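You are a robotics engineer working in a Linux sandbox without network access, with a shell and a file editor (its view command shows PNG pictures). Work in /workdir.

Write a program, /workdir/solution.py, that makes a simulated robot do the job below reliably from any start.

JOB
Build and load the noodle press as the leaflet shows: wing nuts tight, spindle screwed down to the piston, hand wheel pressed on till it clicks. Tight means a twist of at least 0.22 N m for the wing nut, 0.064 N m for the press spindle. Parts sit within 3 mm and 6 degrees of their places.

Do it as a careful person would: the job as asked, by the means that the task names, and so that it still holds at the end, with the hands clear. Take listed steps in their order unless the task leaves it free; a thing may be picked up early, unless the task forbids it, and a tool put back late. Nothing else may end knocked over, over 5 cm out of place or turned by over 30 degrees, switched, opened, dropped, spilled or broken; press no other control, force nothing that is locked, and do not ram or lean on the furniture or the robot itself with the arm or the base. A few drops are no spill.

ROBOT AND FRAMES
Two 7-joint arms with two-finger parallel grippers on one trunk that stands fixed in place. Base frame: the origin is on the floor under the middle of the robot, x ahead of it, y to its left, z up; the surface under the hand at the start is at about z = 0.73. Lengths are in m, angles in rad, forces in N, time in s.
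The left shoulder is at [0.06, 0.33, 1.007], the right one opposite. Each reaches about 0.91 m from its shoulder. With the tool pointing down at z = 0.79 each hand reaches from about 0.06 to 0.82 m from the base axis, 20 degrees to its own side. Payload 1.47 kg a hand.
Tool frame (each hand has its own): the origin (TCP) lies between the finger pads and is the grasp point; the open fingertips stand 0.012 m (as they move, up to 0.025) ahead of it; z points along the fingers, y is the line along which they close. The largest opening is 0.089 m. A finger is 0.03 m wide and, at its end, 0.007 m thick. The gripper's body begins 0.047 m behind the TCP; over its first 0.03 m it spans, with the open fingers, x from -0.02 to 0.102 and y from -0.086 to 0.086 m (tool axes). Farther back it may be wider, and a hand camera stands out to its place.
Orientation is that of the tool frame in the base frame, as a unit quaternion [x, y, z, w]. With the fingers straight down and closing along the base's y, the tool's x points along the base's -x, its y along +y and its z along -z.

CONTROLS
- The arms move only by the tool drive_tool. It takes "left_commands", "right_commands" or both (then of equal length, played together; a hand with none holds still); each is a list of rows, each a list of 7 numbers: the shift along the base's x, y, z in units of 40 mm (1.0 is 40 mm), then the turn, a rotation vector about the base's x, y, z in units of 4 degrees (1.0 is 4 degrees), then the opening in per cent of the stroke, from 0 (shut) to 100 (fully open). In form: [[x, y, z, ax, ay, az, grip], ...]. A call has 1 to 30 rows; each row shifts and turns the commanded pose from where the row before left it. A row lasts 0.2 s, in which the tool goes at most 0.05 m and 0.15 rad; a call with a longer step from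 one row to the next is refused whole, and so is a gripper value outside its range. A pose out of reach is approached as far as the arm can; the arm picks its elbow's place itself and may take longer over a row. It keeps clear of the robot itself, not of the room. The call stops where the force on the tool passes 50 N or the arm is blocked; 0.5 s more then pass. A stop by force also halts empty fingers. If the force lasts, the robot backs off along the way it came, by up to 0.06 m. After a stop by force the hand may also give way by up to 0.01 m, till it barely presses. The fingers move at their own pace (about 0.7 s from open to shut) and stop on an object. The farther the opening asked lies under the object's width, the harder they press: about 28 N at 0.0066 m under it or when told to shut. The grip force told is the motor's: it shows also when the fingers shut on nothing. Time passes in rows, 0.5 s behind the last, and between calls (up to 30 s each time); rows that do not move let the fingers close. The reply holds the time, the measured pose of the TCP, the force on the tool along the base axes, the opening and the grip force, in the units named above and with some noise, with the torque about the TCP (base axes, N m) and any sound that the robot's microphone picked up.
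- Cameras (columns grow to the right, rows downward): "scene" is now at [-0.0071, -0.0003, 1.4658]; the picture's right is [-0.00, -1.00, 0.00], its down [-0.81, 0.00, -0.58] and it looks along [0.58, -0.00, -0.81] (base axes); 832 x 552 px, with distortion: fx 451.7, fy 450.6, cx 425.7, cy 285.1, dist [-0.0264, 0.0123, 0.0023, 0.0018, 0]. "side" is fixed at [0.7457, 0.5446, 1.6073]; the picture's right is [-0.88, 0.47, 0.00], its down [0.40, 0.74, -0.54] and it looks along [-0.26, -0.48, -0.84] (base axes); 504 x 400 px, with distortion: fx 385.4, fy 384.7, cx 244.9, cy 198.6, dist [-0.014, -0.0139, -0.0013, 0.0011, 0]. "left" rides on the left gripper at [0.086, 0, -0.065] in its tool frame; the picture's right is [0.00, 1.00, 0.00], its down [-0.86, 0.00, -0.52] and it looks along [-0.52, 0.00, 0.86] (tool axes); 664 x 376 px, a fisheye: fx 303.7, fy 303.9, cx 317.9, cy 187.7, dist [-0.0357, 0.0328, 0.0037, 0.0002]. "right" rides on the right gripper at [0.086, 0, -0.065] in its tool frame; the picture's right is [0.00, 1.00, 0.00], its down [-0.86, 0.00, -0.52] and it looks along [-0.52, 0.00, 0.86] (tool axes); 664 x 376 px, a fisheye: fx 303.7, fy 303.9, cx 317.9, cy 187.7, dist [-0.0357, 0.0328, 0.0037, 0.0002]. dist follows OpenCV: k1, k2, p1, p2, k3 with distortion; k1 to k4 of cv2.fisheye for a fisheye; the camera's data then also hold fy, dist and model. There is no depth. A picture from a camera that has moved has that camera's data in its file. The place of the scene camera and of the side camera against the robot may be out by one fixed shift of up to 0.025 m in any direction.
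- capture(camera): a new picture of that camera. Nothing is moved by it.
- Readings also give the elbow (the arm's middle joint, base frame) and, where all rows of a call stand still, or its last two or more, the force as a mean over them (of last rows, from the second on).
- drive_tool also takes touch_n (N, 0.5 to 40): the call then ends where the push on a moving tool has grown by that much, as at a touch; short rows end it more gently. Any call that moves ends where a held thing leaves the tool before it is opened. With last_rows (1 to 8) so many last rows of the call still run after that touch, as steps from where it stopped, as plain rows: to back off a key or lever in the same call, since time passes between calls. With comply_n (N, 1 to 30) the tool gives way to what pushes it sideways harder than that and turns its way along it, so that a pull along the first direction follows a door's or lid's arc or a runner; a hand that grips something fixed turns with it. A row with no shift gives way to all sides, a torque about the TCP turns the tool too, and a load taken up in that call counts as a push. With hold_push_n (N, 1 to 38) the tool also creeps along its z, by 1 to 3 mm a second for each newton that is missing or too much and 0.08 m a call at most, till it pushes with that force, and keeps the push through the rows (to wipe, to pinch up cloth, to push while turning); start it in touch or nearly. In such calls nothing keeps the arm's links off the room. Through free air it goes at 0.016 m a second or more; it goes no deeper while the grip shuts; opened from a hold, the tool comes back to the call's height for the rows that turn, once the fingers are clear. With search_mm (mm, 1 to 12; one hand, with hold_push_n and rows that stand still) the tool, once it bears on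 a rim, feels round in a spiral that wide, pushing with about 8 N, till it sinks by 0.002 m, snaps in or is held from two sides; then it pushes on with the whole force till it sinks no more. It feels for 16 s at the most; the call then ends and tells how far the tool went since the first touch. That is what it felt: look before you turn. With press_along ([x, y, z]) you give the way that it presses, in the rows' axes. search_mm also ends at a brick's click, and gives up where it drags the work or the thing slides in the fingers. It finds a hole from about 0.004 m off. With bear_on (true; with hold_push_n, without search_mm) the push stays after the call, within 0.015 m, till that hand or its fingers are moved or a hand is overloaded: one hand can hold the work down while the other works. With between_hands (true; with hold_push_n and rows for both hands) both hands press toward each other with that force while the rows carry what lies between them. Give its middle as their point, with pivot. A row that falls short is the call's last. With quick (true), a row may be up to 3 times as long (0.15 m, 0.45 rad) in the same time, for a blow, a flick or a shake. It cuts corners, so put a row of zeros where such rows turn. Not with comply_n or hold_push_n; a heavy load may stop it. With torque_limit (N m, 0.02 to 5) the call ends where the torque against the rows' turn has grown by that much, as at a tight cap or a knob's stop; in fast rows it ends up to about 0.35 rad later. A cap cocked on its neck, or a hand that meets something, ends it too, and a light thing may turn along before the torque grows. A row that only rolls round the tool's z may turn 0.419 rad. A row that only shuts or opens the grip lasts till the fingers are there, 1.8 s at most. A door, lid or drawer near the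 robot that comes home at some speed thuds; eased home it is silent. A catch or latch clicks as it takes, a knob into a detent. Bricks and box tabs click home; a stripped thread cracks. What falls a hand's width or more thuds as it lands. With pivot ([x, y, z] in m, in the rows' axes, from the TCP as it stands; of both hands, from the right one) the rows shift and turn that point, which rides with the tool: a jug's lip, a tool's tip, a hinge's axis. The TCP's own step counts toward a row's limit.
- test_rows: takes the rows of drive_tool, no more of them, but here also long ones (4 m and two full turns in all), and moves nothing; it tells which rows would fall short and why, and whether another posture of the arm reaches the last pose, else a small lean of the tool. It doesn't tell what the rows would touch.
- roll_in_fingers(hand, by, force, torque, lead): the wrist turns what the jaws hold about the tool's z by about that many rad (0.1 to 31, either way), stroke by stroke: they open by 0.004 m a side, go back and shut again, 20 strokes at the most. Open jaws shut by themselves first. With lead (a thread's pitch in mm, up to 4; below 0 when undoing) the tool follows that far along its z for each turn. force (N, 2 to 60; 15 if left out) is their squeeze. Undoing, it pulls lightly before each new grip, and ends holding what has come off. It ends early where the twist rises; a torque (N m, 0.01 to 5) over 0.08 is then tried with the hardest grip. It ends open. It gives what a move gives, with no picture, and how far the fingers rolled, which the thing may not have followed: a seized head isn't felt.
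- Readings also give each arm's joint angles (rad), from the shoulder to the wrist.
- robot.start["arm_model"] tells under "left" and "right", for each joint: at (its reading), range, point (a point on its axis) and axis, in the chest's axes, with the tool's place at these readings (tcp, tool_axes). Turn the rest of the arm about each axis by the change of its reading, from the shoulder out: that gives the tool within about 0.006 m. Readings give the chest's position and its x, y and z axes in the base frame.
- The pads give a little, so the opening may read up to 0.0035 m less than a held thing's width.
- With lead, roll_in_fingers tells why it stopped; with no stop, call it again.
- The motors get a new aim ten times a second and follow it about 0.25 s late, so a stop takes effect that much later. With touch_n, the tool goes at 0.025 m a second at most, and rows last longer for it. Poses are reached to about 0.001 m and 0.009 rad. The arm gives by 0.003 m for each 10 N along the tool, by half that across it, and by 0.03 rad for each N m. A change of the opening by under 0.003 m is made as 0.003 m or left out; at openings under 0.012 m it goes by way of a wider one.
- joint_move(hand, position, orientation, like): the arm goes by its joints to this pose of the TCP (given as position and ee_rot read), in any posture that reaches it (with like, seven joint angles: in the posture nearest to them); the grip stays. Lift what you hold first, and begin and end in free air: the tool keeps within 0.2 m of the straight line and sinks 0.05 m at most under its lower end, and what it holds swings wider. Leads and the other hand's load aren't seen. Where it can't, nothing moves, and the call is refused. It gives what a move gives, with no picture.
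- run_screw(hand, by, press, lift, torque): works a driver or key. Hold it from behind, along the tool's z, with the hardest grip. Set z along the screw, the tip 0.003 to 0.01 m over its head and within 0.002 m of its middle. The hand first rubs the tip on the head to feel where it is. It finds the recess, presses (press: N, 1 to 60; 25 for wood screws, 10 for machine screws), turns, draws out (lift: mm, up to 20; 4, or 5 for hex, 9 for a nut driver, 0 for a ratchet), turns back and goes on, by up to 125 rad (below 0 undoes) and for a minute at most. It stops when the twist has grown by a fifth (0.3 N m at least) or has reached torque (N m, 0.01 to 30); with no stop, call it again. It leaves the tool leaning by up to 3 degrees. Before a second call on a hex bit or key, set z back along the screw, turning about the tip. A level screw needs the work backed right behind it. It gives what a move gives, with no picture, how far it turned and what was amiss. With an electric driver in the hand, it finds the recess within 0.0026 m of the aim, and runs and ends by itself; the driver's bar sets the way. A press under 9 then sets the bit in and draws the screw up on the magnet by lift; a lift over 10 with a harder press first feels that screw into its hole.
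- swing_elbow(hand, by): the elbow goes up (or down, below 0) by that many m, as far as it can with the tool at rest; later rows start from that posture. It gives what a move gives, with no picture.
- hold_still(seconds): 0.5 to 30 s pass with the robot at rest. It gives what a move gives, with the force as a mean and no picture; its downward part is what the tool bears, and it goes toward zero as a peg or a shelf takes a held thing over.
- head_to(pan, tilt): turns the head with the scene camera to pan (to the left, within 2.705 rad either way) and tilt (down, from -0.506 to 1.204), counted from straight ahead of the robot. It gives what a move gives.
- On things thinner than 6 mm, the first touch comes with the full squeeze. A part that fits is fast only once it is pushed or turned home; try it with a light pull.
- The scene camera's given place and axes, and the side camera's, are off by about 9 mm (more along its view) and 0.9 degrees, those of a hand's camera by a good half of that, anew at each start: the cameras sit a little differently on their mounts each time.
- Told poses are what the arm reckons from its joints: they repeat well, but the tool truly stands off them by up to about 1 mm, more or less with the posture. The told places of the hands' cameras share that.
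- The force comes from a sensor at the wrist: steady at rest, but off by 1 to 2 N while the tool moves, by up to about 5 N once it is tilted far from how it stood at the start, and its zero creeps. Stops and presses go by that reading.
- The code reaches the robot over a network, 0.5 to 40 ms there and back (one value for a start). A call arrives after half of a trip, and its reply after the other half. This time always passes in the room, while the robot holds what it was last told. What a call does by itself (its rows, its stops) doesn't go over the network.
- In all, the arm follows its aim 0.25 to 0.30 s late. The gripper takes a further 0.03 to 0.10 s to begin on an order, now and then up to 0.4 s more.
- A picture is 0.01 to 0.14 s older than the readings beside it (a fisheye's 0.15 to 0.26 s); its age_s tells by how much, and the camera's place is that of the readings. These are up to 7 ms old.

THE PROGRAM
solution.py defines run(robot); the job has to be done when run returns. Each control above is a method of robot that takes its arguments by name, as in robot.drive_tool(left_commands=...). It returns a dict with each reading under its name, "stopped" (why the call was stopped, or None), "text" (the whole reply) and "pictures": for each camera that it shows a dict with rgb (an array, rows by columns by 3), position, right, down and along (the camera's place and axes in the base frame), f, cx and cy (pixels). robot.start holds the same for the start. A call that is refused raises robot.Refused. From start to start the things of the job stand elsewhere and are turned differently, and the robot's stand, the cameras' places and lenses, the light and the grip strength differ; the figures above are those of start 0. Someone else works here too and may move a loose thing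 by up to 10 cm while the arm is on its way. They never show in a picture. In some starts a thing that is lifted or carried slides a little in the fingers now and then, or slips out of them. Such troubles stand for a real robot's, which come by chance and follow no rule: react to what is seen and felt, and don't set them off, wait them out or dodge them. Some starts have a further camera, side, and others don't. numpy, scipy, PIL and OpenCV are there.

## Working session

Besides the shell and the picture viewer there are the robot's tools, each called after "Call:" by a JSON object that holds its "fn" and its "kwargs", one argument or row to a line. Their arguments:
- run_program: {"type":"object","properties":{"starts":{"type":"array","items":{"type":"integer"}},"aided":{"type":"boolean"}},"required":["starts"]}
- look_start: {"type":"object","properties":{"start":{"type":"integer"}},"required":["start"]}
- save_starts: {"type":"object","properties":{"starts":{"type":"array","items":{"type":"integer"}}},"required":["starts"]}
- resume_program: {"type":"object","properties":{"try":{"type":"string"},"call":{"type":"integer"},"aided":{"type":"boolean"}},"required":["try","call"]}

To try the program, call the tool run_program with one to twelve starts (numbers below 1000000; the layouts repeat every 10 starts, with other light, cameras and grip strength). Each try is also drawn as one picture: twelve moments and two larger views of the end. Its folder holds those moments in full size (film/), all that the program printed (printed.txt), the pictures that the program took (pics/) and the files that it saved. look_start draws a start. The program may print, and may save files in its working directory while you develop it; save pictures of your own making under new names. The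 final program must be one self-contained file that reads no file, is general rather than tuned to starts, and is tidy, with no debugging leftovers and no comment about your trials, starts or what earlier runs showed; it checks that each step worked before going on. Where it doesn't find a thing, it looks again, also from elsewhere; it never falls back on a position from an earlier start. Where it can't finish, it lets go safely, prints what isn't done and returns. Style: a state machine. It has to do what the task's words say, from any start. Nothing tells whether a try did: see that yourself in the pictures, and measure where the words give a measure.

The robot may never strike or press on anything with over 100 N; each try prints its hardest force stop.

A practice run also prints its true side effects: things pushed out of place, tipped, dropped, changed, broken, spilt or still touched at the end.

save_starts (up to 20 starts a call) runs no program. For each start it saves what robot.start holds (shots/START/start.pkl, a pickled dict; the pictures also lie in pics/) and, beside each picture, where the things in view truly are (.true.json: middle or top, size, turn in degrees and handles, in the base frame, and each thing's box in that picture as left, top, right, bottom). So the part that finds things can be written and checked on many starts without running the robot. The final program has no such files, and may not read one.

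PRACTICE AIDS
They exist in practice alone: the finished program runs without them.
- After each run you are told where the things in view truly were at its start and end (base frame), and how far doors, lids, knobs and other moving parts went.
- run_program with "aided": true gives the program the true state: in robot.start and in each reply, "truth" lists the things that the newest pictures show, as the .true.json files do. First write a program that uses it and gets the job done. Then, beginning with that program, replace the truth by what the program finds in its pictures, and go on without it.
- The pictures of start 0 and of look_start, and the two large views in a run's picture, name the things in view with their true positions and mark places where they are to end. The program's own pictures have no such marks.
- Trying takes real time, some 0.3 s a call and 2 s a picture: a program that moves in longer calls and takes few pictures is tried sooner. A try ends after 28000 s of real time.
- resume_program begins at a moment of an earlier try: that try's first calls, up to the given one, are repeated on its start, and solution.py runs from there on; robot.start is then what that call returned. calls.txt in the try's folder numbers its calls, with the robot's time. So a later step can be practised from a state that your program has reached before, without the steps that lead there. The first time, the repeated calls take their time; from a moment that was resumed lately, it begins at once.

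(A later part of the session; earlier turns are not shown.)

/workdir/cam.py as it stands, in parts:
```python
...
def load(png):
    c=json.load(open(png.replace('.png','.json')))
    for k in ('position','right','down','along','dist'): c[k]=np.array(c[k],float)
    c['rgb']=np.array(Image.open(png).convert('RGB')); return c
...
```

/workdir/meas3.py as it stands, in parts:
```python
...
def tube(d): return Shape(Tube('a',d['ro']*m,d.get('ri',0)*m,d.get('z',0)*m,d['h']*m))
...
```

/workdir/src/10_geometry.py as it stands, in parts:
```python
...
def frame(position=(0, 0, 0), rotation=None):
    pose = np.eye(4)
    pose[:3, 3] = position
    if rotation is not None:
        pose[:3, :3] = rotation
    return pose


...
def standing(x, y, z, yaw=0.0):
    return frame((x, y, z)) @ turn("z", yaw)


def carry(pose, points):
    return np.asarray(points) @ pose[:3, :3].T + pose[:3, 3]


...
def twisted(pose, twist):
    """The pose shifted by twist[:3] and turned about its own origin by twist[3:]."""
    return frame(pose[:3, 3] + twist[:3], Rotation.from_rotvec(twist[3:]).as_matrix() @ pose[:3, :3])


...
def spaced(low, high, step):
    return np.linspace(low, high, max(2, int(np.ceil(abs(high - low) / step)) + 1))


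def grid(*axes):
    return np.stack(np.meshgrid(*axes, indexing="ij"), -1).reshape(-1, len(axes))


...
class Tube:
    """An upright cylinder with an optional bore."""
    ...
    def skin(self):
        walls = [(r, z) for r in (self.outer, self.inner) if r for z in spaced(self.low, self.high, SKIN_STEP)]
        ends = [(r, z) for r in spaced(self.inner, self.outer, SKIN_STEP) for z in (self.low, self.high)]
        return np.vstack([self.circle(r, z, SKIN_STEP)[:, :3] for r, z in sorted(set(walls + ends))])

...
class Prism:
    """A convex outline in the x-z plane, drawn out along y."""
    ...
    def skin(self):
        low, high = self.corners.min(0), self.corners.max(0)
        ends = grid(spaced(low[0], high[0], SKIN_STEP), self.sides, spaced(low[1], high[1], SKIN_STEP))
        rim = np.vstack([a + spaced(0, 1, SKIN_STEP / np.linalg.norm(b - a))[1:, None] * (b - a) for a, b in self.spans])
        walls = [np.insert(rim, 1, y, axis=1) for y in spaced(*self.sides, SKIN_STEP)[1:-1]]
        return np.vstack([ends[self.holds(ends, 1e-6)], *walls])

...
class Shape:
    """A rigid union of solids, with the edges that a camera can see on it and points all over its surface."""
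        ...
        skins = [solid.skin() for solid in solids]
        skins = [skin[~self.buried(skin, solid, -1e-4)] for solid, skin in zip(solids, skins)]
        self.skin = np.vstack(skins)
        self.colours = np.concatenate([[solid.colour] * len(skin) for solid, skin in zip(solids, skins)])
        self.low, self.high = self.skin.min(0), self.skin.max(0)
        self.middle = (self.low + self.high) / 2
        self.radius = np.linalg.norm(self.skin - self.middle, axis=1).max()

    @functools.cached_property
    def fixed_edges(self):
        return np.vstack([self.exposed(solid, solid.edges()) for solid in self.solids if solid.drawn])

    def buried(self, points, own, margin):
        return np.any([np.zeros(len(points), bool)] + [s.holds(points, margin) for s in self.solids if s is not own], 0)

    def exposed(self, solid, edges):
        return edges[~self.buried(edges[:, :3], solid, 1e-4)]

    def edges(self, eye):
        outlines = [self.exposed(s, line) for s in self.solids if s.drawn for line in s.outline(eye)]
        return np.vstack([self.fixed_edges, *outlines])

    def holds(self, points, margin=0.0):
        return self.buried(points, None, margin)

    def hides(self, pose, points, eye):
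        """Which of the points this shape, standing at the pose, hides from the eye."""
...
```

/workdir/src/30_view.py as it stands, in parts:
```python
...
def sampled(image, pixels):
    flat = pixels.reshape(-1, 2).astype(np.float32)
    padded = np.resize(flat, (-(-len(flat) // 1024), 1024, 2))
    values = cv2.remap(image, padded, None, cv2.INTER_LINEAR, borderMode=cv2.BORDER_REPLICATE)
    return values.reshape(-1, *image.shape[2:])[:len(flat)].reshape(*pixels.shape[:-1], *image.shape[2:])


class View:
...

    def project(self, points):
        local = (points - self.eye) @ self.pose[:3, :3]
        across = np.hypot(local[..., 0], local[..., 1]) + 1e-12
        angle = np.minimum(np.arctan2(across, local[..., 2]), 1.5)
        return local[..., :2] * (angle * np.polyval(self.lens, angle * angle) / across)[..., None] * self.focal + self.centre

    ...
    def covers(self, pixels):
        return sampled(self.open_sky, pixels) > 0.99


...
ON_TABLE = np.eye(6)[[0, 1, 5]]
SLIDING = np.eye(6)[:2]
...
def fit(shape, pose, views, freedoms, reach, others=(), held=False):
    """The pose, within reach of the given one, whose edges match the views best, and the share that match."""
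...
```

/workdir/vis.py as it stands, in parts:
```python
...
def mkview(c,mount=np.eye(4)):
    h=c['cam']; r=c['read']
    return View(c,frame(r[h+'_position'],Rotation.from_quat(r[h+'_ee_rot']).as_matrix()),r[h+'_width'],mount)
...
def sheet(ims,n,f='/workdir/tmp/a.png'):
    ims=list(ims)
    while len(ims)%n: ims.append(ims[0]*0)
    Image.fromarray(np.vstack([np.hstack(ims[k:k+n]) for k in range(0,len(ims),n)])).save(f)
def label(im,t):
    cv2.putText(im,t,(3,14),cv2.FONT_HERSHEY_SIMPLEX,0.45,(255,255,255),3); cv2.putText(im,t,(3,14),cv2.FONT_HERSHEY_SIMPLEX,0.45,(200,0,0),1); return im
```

```bash
cd /workdir && cat > src/20_parts.py <<'EOF'
# ---------------------------------------------------------------- the parts and the hand

TABLE = 0.730
PLATE = 0.012
ROD_X, ROD_Y, ROD_TOP = 0.095, 0.014, 0.176
DIE_X, DIE_Y = 0.0885, -0.0315
EYE = 0.012
SIDES = (-1, 1)


def die(colour):
    return Shape(Tube(colour, 0.026, 0.0213, 0.012, 0.024), Tube(colour, 0.0205, 0.017, 0, 0.0119),
                 Tube(colour, 0.0212, 0.017, 0.012, 0.014, drawn=False), Tube(colour, 0.017, 0, 0, 0.003, drawn=False))


def cross_piece(outer, inner, height):
    """The yoke or the bridge: a middle ring with a bar and an eye on either side."""
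    bars = [box("steel", (side * (outer - 0.004), side * 0.086), (-0.0105, 0.0105), (0, EYE)) for side in SIDES]
    eyes = [Tube("steel", 0.0147, 0.005, 0, EYE, x=side * ROD_X) for side in SIDES]
    return Shape(Tube("steel", outer, inner, 0, height), *bars, *eyes)


def wing(side):
    corners = [(0.008, 0.001), (0.020, 0.009), (0.021, 0.0215), (0.012, 0.0215), (0.008, 0.010)]
    return Prism("brass", [(side * x, z) for x, z in corners], -0.002, 0.002)


SHAPES = {
    "base": Shape(Tube("line", 0.0425, 0.0405, PLATE, PLATE + 0.001, y=ROD_Y),
                  box("green", (-0.125, 0.125), (-0.065, 0.065), (0, PLATE)),
                  *[Tube("line", 0.0245, 0.0225, PLATE, PLATE + 0.001, side * DIE_X, DIE_Y) for side in SIDES],
                  *[Tube("mirror", 0.004, 0, PLATE, ROD_TOP, side * ROD_X, ROD_Y) for side in SIDES]),
    "stand": Shape(Tube("beech", 0.018, 0.0067, 0.012, 0.041, x=0.045),
                   box("beech", (-0.085, 0.085), (-0.035, 0.035), (0, 0.012)),
                   box("beech", (-0.046, -0.034), (-0.028, 0.028), (0.012, 0.024))),
    "bowl": Shape(Tube("blue", 0.045, 0.042, 0.026, 0.029), Tube("white", 0.043, 0.040, 0.016, 0.0259, drawn=False),
                  Tube("white", 0.040, 0.037, 0.003, 0.016, drawn=False), Tube("white", 0.037, 0, 0, 0.003, drawn=False)),
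    "sieve": Shape(Tube("bamboo", 0.0295, 0.0265, 0, 0.038), Tube("bamboo", 0.0264, 0, 0.001, 0.003, drawn=False)),
    "short pillar": Shape(Tube("walnut", 0.0123, 0.005, 0, 0.050)),
    "long pillar": Shape(Tube("walnut", 0.0123, 0.005, 0, 0.070)),
    "yoke": cross_piece(0.0293, 0.0217, EYE),
    "bridge": cross_piece(0.016, 0.0065, 0.020),
    "brass die": die("brass"),
    "copper die": die("copper"),
    "black die": die("black"),
    "seal": Shape(Tube("red", 0.020, 0.017, 0, 0.004)),
    "barrel": Shape(Tube("brass", 0.020, 0.0173, 0, 0.050)),
    "dough": Shape(Tube("white", 0.016, 0, 0, 0.048)),
    "piston": Shape(Tube("walnut", 0.0165, 0, 0, 0.024)),
    "wing nut": Shape(Tube("brass", 0.009, 0.0043, 0, 0.010), wing(-1), wing(1)),
    "spindle": Shape(Tube("steel", 0.014, 0, 0.0521, 0.064), Tube("steel", 0.005, 0, 0, 0.016),
                     Tube("steel", 0.006, 0, 0.016, 0.052), Tube("steel", 0.0048, 0, 0.0641, 0.075)),
    "wheel": Shape(Tube("red", 0.029, 0.022, 0, 0.013), Tube("red", 0.0116, 0.0053, 0, 0.014),
                   Tube("red", 0.0219, 0.0117, 0.001, 0.008, drawn=False)),
}

FULL_OPENING = 0.089


def fingertip(opening):
    """How far the fingertips stand ahead of the TCP: the fingers swing on links."""
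    return np.sqrt(0.055 ** 2 - (opening / 2 - 0.009) ** 2) - 0.0296


@functools.cache
def hand_shape(opening_mm):
    half, tip = opening_mm / 2000, fingertip(opening_mm / 1000)
    knuckle = np.interp(half, (0, 0.0155, 0.029, 0.0445), (0.055, 0.068, 0.077, 0.087))
    solids = [Prism("dark", [(-0.022, -0.047), (0.022, -0.047), (0.038, -0.14), (0.038, -0.17), (-0.038, -0.17),
                             (-0.038, -0.14)], -0.053, 0.053),
              box("dark", (-0.058, -0.028), (-0.018, 0.018), (-0.135, -0.087)),
              Prism("dark", [(0.076, -0.076), (0.098, -0.063), (0.113, -0.088), (0.091, -0.101)], -0.014, 0.014),
              Prism("dark", [(0.036, -0.116), (0.082, -0.089), (0.088, -0.098), (0.038, -0.129)], -0.006, 0.006)]
    for side in SIDES:
        solids += [box("dark", (-0.015, 0.015), (side * half, side * (half + 0.007)), (tip - 0.008, tip)),
                   box("dark", (-0.016, 0.016), (side * half, side * (half + 0.013)), (tip - 0.045, tip - 0.008)),
                   box("dark", (-0.015, 0.015), (side * half, side * (half + 0.026)), (tip - 0.066, tip - 0.042)),
                   box("dark", (-0.009, 0.009), (side * (half + 0.02), side * knuckle), (tip - 0.092, tip - 0.056))]
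    return Shape(*solids)


EOF
cat > src/40_mount.py <<'EOF'
# ---------------------------------------------------------------- how a camera sits on its mount

def matched_rays(views):
    """For each spot that two views both show: the two views' numbers and their rays toward it."""
    sift = cv2.SIFT_create(contrastThreshold=0.02, enable_precise_upscale=True)
    found = [sift.detectAndCompute(cv2.cvtColor(v.rgb, cv2.COLOR_RGB2GRAY), v.open_sky.astype(np.uint8)) for v in views]
    rays = [view.rays(cv2.KeyPoint_convert(spots)) for view, (spots, _) in zip(views, found)]
    pairs = [(i, j, rays[i][best.queryIdx], rays[j][best.trainIdx])
             for i, j in itertools.combinations(range(len(views)), 2)
             for best, second in cv2.BFMatcher().knnMatch(found[i][1], found[j][1], k=2)
             if best.distance < 0.75 * second.distance]
    return [np.array(column) for column in zip(*pairs)]


def mount_from(views):
    """The correction to the camera's told pose that makes the rays of its views meet."""
    first, second, first_rays, second_rays = matched_rays(views)
    told = np.array([view.told for view in views])

    def misses(twist):
        poses = told @ twisted(np.eye(4), twist)
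        a = np.einsum("nij,nj->ni", poses[first, :3, :3], first_rays)
        b = np.einsum("nij,nj->ni", poses[second, :3, :3], second_rays)
        between = poses[second, :3, 3] - poses[first, :3, 3]
        spread = np.sqrt((np.cross(a, between) ** 2 + np.cross(b, between) ** 2).sum(1))
        return views[0].focal[0] * (np.cross(a, b) * between).sum(1) / spread

    twist = np.zeros(6)
    for gate, scale in ((25, 3), (5, 1), (2.5, 0.5)):
        kept = np.abs(misses(twist)) < gate
        twist = least_squares(lambda x: misses(x)[kept], twist, loss="cauchy", f_scale=scale, x_scale=1e-3).x
    return twisted(np.eye(4), twist)


EOF
cat > prep.py <<'EOF'
from vis import *
M={}
for i in range(10):
    P=pickle.load(open(f'runs/005_start{i}/pics.pkl','rb'))[1:]
    for h in('left','right'):
        t=time.time(); V=[mkview(c) for c in P if c['cam']==h]; M[i,h]=m=mount_from(V)
        pts=grid(spaced(.25,.78,.01),spaced(-.4,.45,.01),[TABLE]); out=[]
        for v in V:
            px=v.project(pts); ok=v.covers(px); out.append(np.median(sampled(v.smooth,px[ok]),0).round().astype(int).tolist())
        print(i,h,(m[:3,3]*1e3).round(1),np.degrees(Rotation.from_matrix(m[:3,:3]).as_rotvec()).round(2),round(time.time()-t,1),out[::2])
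pickle.dump(M,open('tmp/mounts.pkl','wb'))
EOF
python3 prep.py
```

```text
0 left [-0.7  1.5  6.6] [-0.17 -0.61 -0.02] 0.9 [[170, 160, 125], [162, 153, 120], [156, 147, 115], [169, 161, 129], [160, 151, 120]]
0 right [ 2.5 -3.8 -7.4] [-0.16 -0.46  0.3 ] 0.9 [[147, 140, 113], [147, 141, 116], [181, 172, 143], [148, 141, 116], [162, 154, 126]]
1 left [7.  0.6 7.1] [ 0.   -0.02  0.25] 0.6 [[171, 151, 113], [167, 148, 113], [192, 170, 129], [184, 165, 127], [176, 156, 120]]
1 right [  1.7  -0.8 -13.8] [ 0.04 -0.44  0.07] 0.7 [[178, 161, 124], [166, 150, 117], [191, 173, 138], [157, 142, 111], [151, 136, 105]]
2 left [-1.7  4.8  6.3] [-0.39  0.14 -0.47] 0.9 [[150, 136, 110], [144, 131, 107], [170, 155, 126], [151, 140, 115], [162, 149, 124]]
2 right [ 2.4 -0.9  3.9] [-0.1   0.32  0.32] 0.9 [[133, 123, 98], [124, 114, 93], [156, 145, 119], [133, 123, 101], [142, 132, 106]]
3 left [ -1.2   4.9 -11.4] [-0.1   0.84 -0.34] 0.8 [[190, 161, 122], [171, 143, 108], [195, 165, 125], [195, 166, 130], [198, 167, 131]]
3 right [ 1.7  1.  -2.4] [ 0.01  0.38 -0.6 ] 0.9 [[155, 138, 102], [143, 128, 97], [178, 160, 123], [145, 131, 98], [162, 145, 109]]
4 left [ 3.7  2.2 -4.4] [-0.4   0.28  0.03] 0.9 [[185, 159, 111], [174, 150, 104], [193, 167, 118], [187, 163, 118], [163, 141, 100]]
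4 right [ 2.2 -0.  -3.1] [ 0.29 -0.36 -0.32] 1.0 [[160, 145, 105], [164, 148, 109], [164, 149, 112], [145, 131, 96], [155, 141, 103]]
5 left [ 2.4 -0.4  5. ] [-0.14 -0.05 -0.26] 0.8 [[159, 144, 107], [162, 147, 109], [151, 137, 103], [159, 145, 111], [161, 146, 112]]
5 right [-0.2  1.7  2.3] [ 0.21  0.28 -0.74] 0.8 [[149, 131, 101], [149, 132, 104], [159, 140, 109], [152, 134, 104], [149, 132, 103]]
6 left [-2.7  0.6 -3.1] [ 0.15  0.18 -0.04] 0.8 [[152, 140, 107], [131, 120, 93], [151, 140, 109], [160, 148, 115], [157, 146, 116]]
6 right [-2.1  1.4  0.3] [-0.19 -0.58  0.17] 0.9 [[161, 141, 107], [149, 128, 97], [180, 158, 122], [151, 130, 103], [167, 146, 112]]
7 left [6.9 0.7 3.5] [-0.4  -0.42  0.49] 0.8 [[150, 137, 99], [140, 127, 95], [147, 135, 99], [155, 143, 106], [147, 135, 101]]
7 right [1.6 2.8 0.2] [ 0.16 -0.01  0.17] 0.7 [[162, 145, 104], [127, 112, 83], [162, 145, 106], [130, 115, 84], [151, 135, 98]]
8 left [-0.5 -1.6 -0.6] [-0.08  0.17 -0.19] 0.8 [[181, 173, 142], [165, 157, 131], [165, 159, 132], [167, 162, 136], [179, 172, 144]]
8 right [-0.4  2.5  4.4] [-0.64  0.52 -0.19] 0.8 [[190, 176, 141], [159, 148, 122], [200, 185, 152], [156, 146, 121], [173, 160, 128]]
9 left [-7.6  2.1  1.9] [-0.84 -0.26 -0.28] 0.8 [[164, 146, 111], [163, 146, 111], [176, 156, 118], [172, 155, 119], [176, 158, 122]]
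9 right [ 4.7 -1.7  4.5] [-0.14 -0.16  0.22] 0.6 [[174, 152, 114], [148, 130, 99], [181, 159, 123], [141, 123, 94], [153, 134, 101]]
```

```bash
cd /workdir && cat > src/50_find.py <<'EOF'
# ---------------------------------------------------------------- finding things

CHART_STEP = 0.0015
WORK_AREA = ((0.24, 0.96), (-0.54, 0.54))


class Chart:
    """Where the views agree on edges in level planes over an area, and the circles that these edges form."""

    def __init__(self, views, area):
        self.views = views
        self.xs, self.ys = (np.arange(*span, CHART_STEP) for span in area)
        self.plane = functools.cache(self.plane)

    def plane(self, height):
        """Each edge as a complex number: its clearness, at twice the angle of its normal."""
        points = grid(self.xs, self.ys, [height]).reshape(len(self.xs), len(self.ys), 3).astype(np.float32)
        total, weights = 0, 0.05
        for view in self.views:
            pixels = view.project(points)
            flat = sampled(view.smooth, pixels)
            dx, dy = (cv2.Sobel(flat, cv2.CV_32F, *order, scale=1 / 8) for order in ((0, 1), (1, 0)))
            xx, xy, yy = (np.einsum("ijk,ijk->ij", a, b) for a, b in ((dx, dx), (dx, dy), (dy, dy)))
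            noise = (0.025 * (flat.sum(2) / 3 + 40)) ** 2
            weight = view.covers(pixels) * np.minimum(0.25 ** 2 / ((points - view.eye) ** 2).sum(2), 1) ** 2
            total, weights = total + weight * (xx - yy + 2j * xy) / (xx + yy + 3 * noise), weights + weight
        return total / weights

    def circles(self, tube, floor, count):
        """The likeliest places of the tube's top face."""
        plane = self.plane(round((floor + tube.high) / 0.002) * 0.002)
        span = int(tube.outer / CHART_STEP) + 3
        offsets = (np.arange(-span, span + 1)[:, None] + 1j * np.arange(-span, span + 1)) * CHART_STEP
        band = sum(np.exp(-0.5 * ((abs(offsets) - r) / (0.5 * CHART_STEP)) ** 2) for r in (tube.outer, tube.inner) if r)
        kernel = band / band.sum() * np.exp(2j * np.angle(offsets))
        response = sum(cv2.filter2D(part(plane), -1, part(kernel)) for part in (np.real, np.imag))
        peaks = np.argwhere(response == cv2.dilate(response, np.ones((9, 9))))
        peaks = peaks[np.argsort(-response[tuple(peaks.T)])[:count]]
        return [np.array([self.xs[i], self.ys[j], floor]) for i, j in peaks]

    def headings(self, shape, place):
        """The shape with its first solid at the place, turned so that its top edges fit best."""
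        poses = [standing(*place, yaw) @ frame(-shape.solids[0].centre) for yaw in np.arange(0, 360, 1.0)]
        edges = shape.fixed_edges[(shape.fixed_edges[:, 5] == 0) & (abs(shape.fixed_edges[:, 2] - EYE) < 0.003)]
        plane = self.plane(round((place[2] + EYE) / 0.002) * 0.002)

        def likeness(pose):
            i, j = np.round((carry(pose, edges[:, :3])[:, :2] - (self.xs[0], self.ys[0])) / CHART_STEP).astype(int).T
            tangents = edges[:, 3:] @ pose[:2, :3].T @ (1, 1j)
            return -np.real(plane[i.clip(0, len(self.xs) - 1), j.clip(0, len(self.ys) - 1)] * tangents.conj() ** 2).sum()

        return max(poses, key=likeness)


def best_views(views, point, count=6):
    seeing = [view for view in views if view.covers(view.project(point[None]))[0]]
    return sorted(seeing, key=lambda view: np.linalg.norm(view.eye - point))[:count]


def tints(shape, pose, views, others=()):
    """For each colour of the shape: the logarithm of what the views show there, against the table's colour."""
    pick = slice(None, None, 1 + len(shape.skin) // 500)
    points, colours = carry(pose, shape.skin[pick]), shape.colours[pick]
    shown = []
    for view in views:
        pixels = view.project(points)
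        seen = view.covers(pixels)
        for blocker, where in [(shape, pose), *others]:
            seen[seen] = ~blocker.hides(where, points[seen], view.eye)
        shown.append((colours[seen], np.log((sampled(view.smooth, pixels)[seen] + 8) / (view.table + 8))))
    names, values = (np.concatenate(column) for column in zip(*shown))
    return {name: values[names == name] @ SHADES.T for name in set(names)}


SHADES = np.array([[1 / 3, 1 / 3, 1 / 3], [1, -1, 0], [0, 1, -1]])


EOF
python3 - <<'EOF'
import re
s=open('/workdir/src/30_view.py').read()
s=s.replace('''    def project(self, points):''','''    @functools.cached_property
    def table(self):
        """The colour of the bare table in this picture."""
        pixels = self.project(grid(spaced(0.25, 0.78, 0.008), spaced(-0.4, 0.45, 0.008), [TABLE]))
        colours = sampled(self.smooth, pixels[self.covers(pixels)])
        wooden = (colours[:, 0] > 1.1 * colours[:, 2]) & (colours[:, 0] > colours[:, 1]) & (colours[:, 1] > 60)
        return np.median(colours[wooden], 0) if wooden.sum() > 50 else np.array([165.0, 148.0, 115.0])

    def project(self, points):''')
open('/workdir/src/30_view.py','w').write(s)
EOF
cat >> vis.py <<'EOF'
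TN={'noodle press base':'base','noodle bowl':'bowl','bamboo sieve':'sieve','ring yoke':'yoke','press bridge':'bridge','red seal':'seal','brass barrel':'barrel','rice dough':'dough','wooden piston':'piston'}
def truth(i):
    T={}
    for f in glob.glob(f'/workdir/shots/{i}/pics/*.true.json'):
        for t in json.load(open(f))['things']: T[(t['name'],tuple(t['centre']))]=t
    return [(TN.get(t['name'],t['name']),standing(*t['centre'][:2],t['foot_top_z'][0],t['yaw'])) for t in T.values()]
def survey(i):
    M=pickle.load(open('/workdir/tmp/mounts.pkl','rb'))
    return [mkview(c,M[i,c['cam']]) for c in pickle.load(open(f'/workdir/runs/005_start{i}/pics.pkl','rb'))[1:]]
EOF
cat > t1.py <<'EOF'
from vis import *
np.set_printoptions(precision=2,suppress=True)
for i in map(int,sys.argv[1:]):
    V=survey(i); T=truth(i); t=time.time(); C=Chart(V,WORK_AREA); print('layout',i,len(T))
    for k,sh in SHAPES.items():
        if k=='spindle': continue
        out=[]
        for r,p in enumerate(C.circles(sh.solids[0],TABLE+0.024*(k=='seal'),8)):
            ro=len({s.__class__ for s in sh.solids})==1
            pose=frame(p) if ro else C.headings(sh,p)
            vs=best_views(V,p)
            pose,s=fit(sh,pose,vs,SLIDING if ro else ON_TABLE,0.003)
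            tr=[q for n,q in T if n==k and gap(q,pose)<0.006]
            out.append(f"{'*' if tr else ''}{s:.2f}"+(f"({(pose[:2,3]-tr[0][:2,3])*1e3})" if tr else ''))
        print(f'{k:13s}',*out)
    print(time.time()-t)
EOF
python3 t1.py 0 3
```

```text
layout 0 16
base          0.15 *0.60([0.58 0.24]) 0.10 0.12 0.08 0.09 0.08 0.07
stand         0.57 0.12 0.14 0.13 0.11 0.17 0.17 0.14
bowl          *0.70([0.72 1.83]) 0.25 0.20 0.28 0.18 0.13 0.14 0.14
sieve         *0.59([-0.33  0.39]) 0.16 0.21 0.16 0.21 0.24 0.22 0.27
short pillar  *0.75([0.11 0.94]) *0.71([-0.27  1.07]) 0.27 0.23 0.26 0.53 0.20 0.16
long pillar   *0.81([-0.32  0.59]) *0.80([-0.02  0.25]) 0.15 0.17 0.14 0.15 0.18 0.21
yoke          0.22 0.16 *0.63([-0.2   0.84]) 0.13 0.14 0.16 0.17 0.17
bridge        *0.63([0.02 1.03]) 0.14 0.18 0.09 0.09 0.11 0.09 0.49
brass die     0.59 *0.59([-0.48  0.65]) 0.57 0.29 0.29 0.31 0.30 0.30
copper die    *0.59([-0.3   0.93]) 0.59 0.57 0.29 0.29 0.31 0.30 0.30
black die     0.59 0.59 *0.57([0.44 1.17]) 0.29 0.29 0.31 0.30 0.30
seal          *0.58([-0.26  0.83]) 0.33 0.36 0.33 0.26 0.24 0.29 0.29
barrel        *0.60([-0.02  0.94]) 0.22 0.22 0.22 0.11 0.13 0.29 0.22
dough         0.38 *0.38([-1.89  1.01]) 0.20 0.16 0.30 0.30 0.22 0.17
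piston        *0.68([-0.75  1.54]) 0.39 0.37 0.35 0.30 0.35 0.32 0.30
wing nut      0.26 0.52 0.22 0.25 0.21 0.19 0.22 0.12
wheel         0.64 0.33 0.28 0.28 0.26 0.42 0.26 0.24
12.637869596481323
layout 3 16
base          0.14 0.14 *0.61([ 0.18 -0.5 ]) 0.06 0.11 0.10 0.10 0.14
stand         0.58 0.11 0.13 0.09 0.19 0.20 0.15 0.45
bowl          *0.68([0.18 0.31]) 0.31 0.23 0.20 0.21 0.16 0.15 0.14
sieve         *0.56([-0.49 -0.64]) 0.23 0.23 0.21 0.14 0.23 0.20 0.17
short pillar  *0.74([ 0.01 -0.17]) *0.71([ 0.59 -0.35]) 0.33 0.24 0.26 0.20 0.25 0.50
long pillar   *0.73([ 0.32 -0.18]) *0.72([ 0.17 -1.01]) 0.28 0.15 0.19 0.16 0.20 0.13
yoke          0.21 0.15 0.15 0.15 0.14 *0.61([-0.48 -0.63]) 0.18 0.16
bridge        *0.64([-0.13 -0.6 ]) 0.18 0.10 0.08 0.09 0.10 0.18 0.09
brass die     0.62 *0.62([ 0.27 -0.83]) 0.58 0.31 0.23 0.34 0.32 0.36
copper die    *0.62([1.12 0.09]) 0.62 0.58 0.31 0.23 0.34 0.32 0.36
black die     0.62 0.62 *0.58([ 0.55 -0.8 ]) 0.31 0.23 0.34 0.32 0.36
seal          *0.60([-0.04 -0.84]) 0.40 0.35 0.31 0.33 0.26 0.32 0.27
barrel        *0.58([-0.5   0.02]) 0.26 0.23 0.18 0.32 0.19 0.19 0.15
dough         0.36 *0.47([-1.16 -3.79]) 0.18 0.23 0.21 0.20 0.30 0.20
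piston        *0.72([-0.42 -0.07]) 0.40 0.37 0.40 0.33 0.31 0.30 0.29
wing nut      0.25 0.20 0.51 0.23 0.20 0.21 0.25 0.20
wheel         0.59 0.31 0.29 0.28 0.27 0.39 0.26 0.27
13.219847679138184
```

```bash
cd /workdir && cat > t2.py <<'EOF'
from vis import *
np.set_printoptions(precision=2,suppress=True,linewidth=200)
D={}
for i in range(10):
    V=survey(i); T=truth(i)
    for k,p in T:
        sh=SHAPES[k]; vs=best_views(V,p[:3,3]); pose,s=fit(sh,p,vs,ON_TABLE if k in('base','yoke','bridge') else SLIDING,0.003)
        for c,v in tints(sh,pose,vs).items(): D.setdefault((k,c),[]).append((np.median(v,0),np.percentile(v,84,0)/2-np.percentile(v,16,0)/2,s))
    pts=grid(spaced(.3,.7,.01),spaced(-.4,.4,.01),[TABLE]); v=V[1]; px=v.project(pts); x=np.log((sampled(v.smooth,px[v.covers(px)])+8)/(v.table+8))@SHADES.T
    D.setdefault(('table',''),[]).append((np.median(x,0),np.percentile(x,84,0)/2-np.percentile(x,16,0)/2,0))
for k,v in sorted(D.items()):
    m=np.array([a[0] for a in v]); print(k,m.mean(0),m.std(0),np.mean([a[1] for a in v],0),'score',np.round([min(a[2] for a in v),max(a[2] for a in v)],2))
EOF
python3 t2.py
```

```text
('barrel', np.str_('brass')) [-0.72  0.17  0.53] [0.03 0.02 0.06] [0.44 0.08 0.37] score [0.53 0.67]
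('base', np.str_('green')) [-0.81 -0.31 -0.14] [0.03 0.01 0.01] [0.16 0.06 0.03] score [0.54 0.61]
('base', np.str_('line')) [-0.97 -0.33 -0.15] [0.03 0.01 0.01] [0.16 0.03 0.02] score [0.54 0.61]
('base', np.str_('mirror')) [-0.67 -0.13 -0.1 ] [0.09 0.03 0.01] [0.47 0.16 0.07] score [0.54 0.61]
('black die', np.str_('black')) [-1.19 -0.1  -0.26] [0.08 0.01 0.01] [0.59 0.05 0.1 ] score [0.5  0.64]
('bowl', np.str_('blue')) [-0.3  -0.11 -0.33] [0.03 0.   0.01] [0.2  0.04 0.08] score [0.65 0.73]
('bowl', np.str_('white')) [-0.06 -0.09 -0.19] [0.04 0.   0.01] [0.28 0.01 0.03] score [0.65 0.73]
('brass die', np.str_('brass')) [-0.79  0.13  0.58] [0.12 0.01 0.03] [0.55 0.1  0.42] score [0.54 0.63]
('bridge', np.str_('steel')) [-0.2  -0.1  -0.22] [0.03 0.   0.01] [0.2  0.04 0.08] score [0.55 0.66]
('copper die', np.str_('copper')) [-0.9   0.51  0.23] [0.08 0.02 0.03] [0.57 0.31 0.22] score [0.53 0.62]
('dough', np.str_('white')) [-0.02 -0.06 -0.14] [0.07 0.01 0.01] [0.24 0.03 0.06] score [0.36 0.48]
('long pillar', np.str_('walnut')) [-0.65  0.21  0.12] [0.05 0.01 0.02] [0.32 0.1  0.1 ] score [0.65 0.81]
('piston', np.str_('walnut')) [-0.6   0.22  0.11] [0.07 0.02 0.03] [0.2  0.09 0.07] score [0.66 0.75]
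('seal', np.str_('red')) [-0.65  0.52  0.02] [0.03 0.01 0.01] [0.18 0.13 0.05] score [0.55 0.63]
('short pillar', np.str_('walnut')) [-0.69  0.21  0.12] [0.07 0.01 0.02] [0.33 0.1  0.09] score [0.68 0.79]
('sieve', np.str_('bamboo')) [-0.69  0.08  0.16] [0.05 0.01 0.01] [0.45 0.03 0.08] score [0.48 0.63]
('table', '') [-0.02 -0.01 -0.02] [0.01 0.   0.  ] [0.41 0.05 0.07] score [0 0]
('yoke', np.str_('steel')) [-0.17 -0.09 -0.22] [0.03 0.   0.01] [0.23 0.04 0.08] score [0.54 0.64]
```

```bash
cd /workdir && cat > t3.py <<'EOF'
from vis import *
ims=[]
for i in range(10):
    V=survey(i)
    xs=np.arange(0.96,0.26,-0.002); ys=np.arange(0.1,-0.56,-0.002)
    pts=grid(xs,ys,[TABLE+0.008]).reshape(len(xs),len(ys),3); S=[];W=[]
    for v in V:
        px=v.project(pts); W.append(v.covers(px)*np.minimum(0.25**2/((pts-v.eye)**2).sum(2),1)**3); S.append(sampled(v.smooth,px)/v.table*[190,170,130])
    W=np.array(W)[...,None]; im=((np.array(S)*W).sum(0)/(W.sum(0)+1e-9)).clip(0,255).astype(np.uint8)
    ims.append(label(np.ascontiguousarray(im),str(i)))
sheet(ims,5)
EOF
python3 t3.py
```

```text
(no output)
```

View /workdir/tmp/a.png

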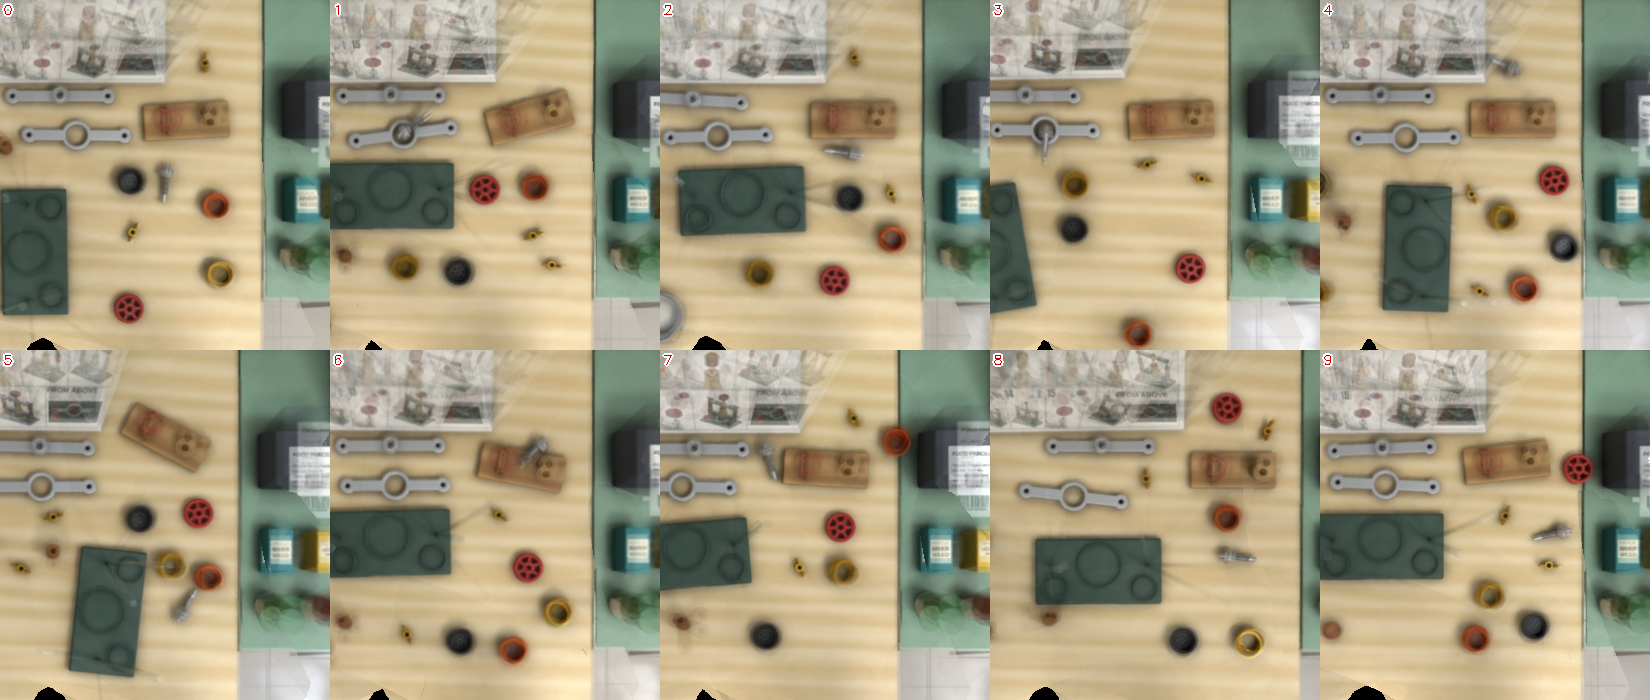

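```bash
cd /workdir && sed -e 's/ys=np.arange(0.1,-0.56,-0.002)/ys=np.arange(0.66,0.0,-0.002)/' t3.py > t3b.py && python3 t3b.py && cp tmp/a.png tmp/b.png && cat > t4.py <<'EOF'
from vis import *
np.set_printoptions(precision=4,suppress=True,linewidth=200)
ims=[]
for i in range(10):
    V=survey(i); I,J,A,B=matched_rays(V); P=np.array([v.pose for v in V])
    a=np.einsum('nij,nj->ni',P[I,:3,:3],A); b=np.einsum('nij,nj->ni',P[J,:3,:3],B); t=P[J,:3,3]-P[I,:3,3]; n=np.cross(a,b); nn=(n*n).sum(1)
    s=(np.cross(t,b)*n).sum(1)/nn; u=(np.cross(t,a)*n).sum(1)/nn; X=P[I,:3,3]+a*s[:,None]; miss=abs((t*n).sum(1))/np.sqrt(nn)
    ok=(miss<0.002)&(s>0)&(u>0)&(nn>0.03); X=X[ok]; L=X[(X[:,0]>0.75)&(X[:,0]<1.0)&(X[:,2]>0.76)&(abs(X[:,1])<0.35)]
    best=0
    for _ in range(300):
        q=L[np.random.choice(len(L),3,replace=False)]; m=np.cross(q[1]-q[0],q[2]-q[0]); m/=np.linalg.norm(m)+1e-12; k=abs((L-q[0])@m)<0.002
        if k.sum()>best: best=k.sum(); K=L[k]
    c=K.mean(0); m=np.linalg.svd(K-c)[2][2]; m*=-np.sign(m[0]); side=np.cross(UP,m); side/=np.linalg.norm(side); up=np.cross(m,side); foot=c-up*(c[2]-TABLE)/up[2]; foot=foot-side*foot[1]/side[1]
    print(i,len(X),len(L),best,m,'lean',np.degrees(np.arcsin(m[2])).round(1),'foot',foot,'y',K[:,1].min().round(3),K[:,1].max().round(3),'up',((K-foot)@up).min().round(3),((K-foot)@up).max().round(3))
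    if i in(0,3,5,8):
        us=np.arange(0.36,-0.04,-0.001); ss=np.arange(-0.36,0.36,0.001); pts=foot+us[:,None,None]*up+ss[None,:,None]*side; S=[];W=[]
        for v in V:
            px=v.project(pts); d=v.eye-pts; W.append(v.covers(px)*(np.maximum(d@m,0)/np.linalg.norm(d,axis=2)**3)**4); S.append(sampled(v.smooth,px)/v.table*[190,170,130])
        W=np.array(W)[...,None]; ims.append(np.ascontiguousarray(((np.array(S)*W).sum(0)/(W.sum(0)+1e-9)).clip(0,255).astype(np.uint8)))
sheet(ims,2)
EOF
python3 t4.py
```

```text
0 4843 3664 3225 [-0.8699 -0.001   0.4931] lean 29.5 foot [0.7945 0.     0.73  ] y -0.219 0.183 up 0.034 0.225
1 2902 2063 1648 [-0.8685  0.0001  0.4957] lean 29.7 foot [0.794 0.    0.73 ] y -0.22 0.182 up 0.034 0.235
2 4423 3342 2927 [-0.8655 -0.0008  0.501 ] lean 30.1 foot [0.7925 0.     0.73  ] y -0.221 0.184 up 0.034 0.229
3 4009 2926 2577 [-0.8671 -0.017   0.4979] lean 29.9 foot [0.8014 0.     0.73  ] y -0.166 0.326 up 0.034 0.225
4 4219 3119 2751 [-0.8691 -0.0005  0.4946] lean 29.6 foot [0.7947 0.     0.73  ] y -0.219 0.184 up 0.034 0.228
5 4332 3243 2795 [-0.8675  0.0078  0.4974] lean 29.8 foot [0.799 0.    0.73 ] y -0.092 0.31 up 0.034 0.219
6 4689 3570 2913 [-0.8672  0.008   0.4979] lean 29.9 foot [0.7974 0.     0.73  ] y -0.215 0.19 up 0.034 0.222
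7 4170 3051 2750 [-0.8654 -0.0017  0.5012] lean 30.1 foot [0.7922 0.     0.73  ] y -0.172 0.234 up 0.034 0.226
8 4299 3038 2703 [-0.867  -0.0128  0.4982] lean 29.9 foot [0.7966 0.     0.73  ] y -0.293 0.13 up 0.034 0.217
9 3969 2918 2466 [-0.8676 -0.0057  0.4972] lean 29.8 foot [0.7937 0.     0.73  ] y -0.223 0.18 up 0.034 0.224
```

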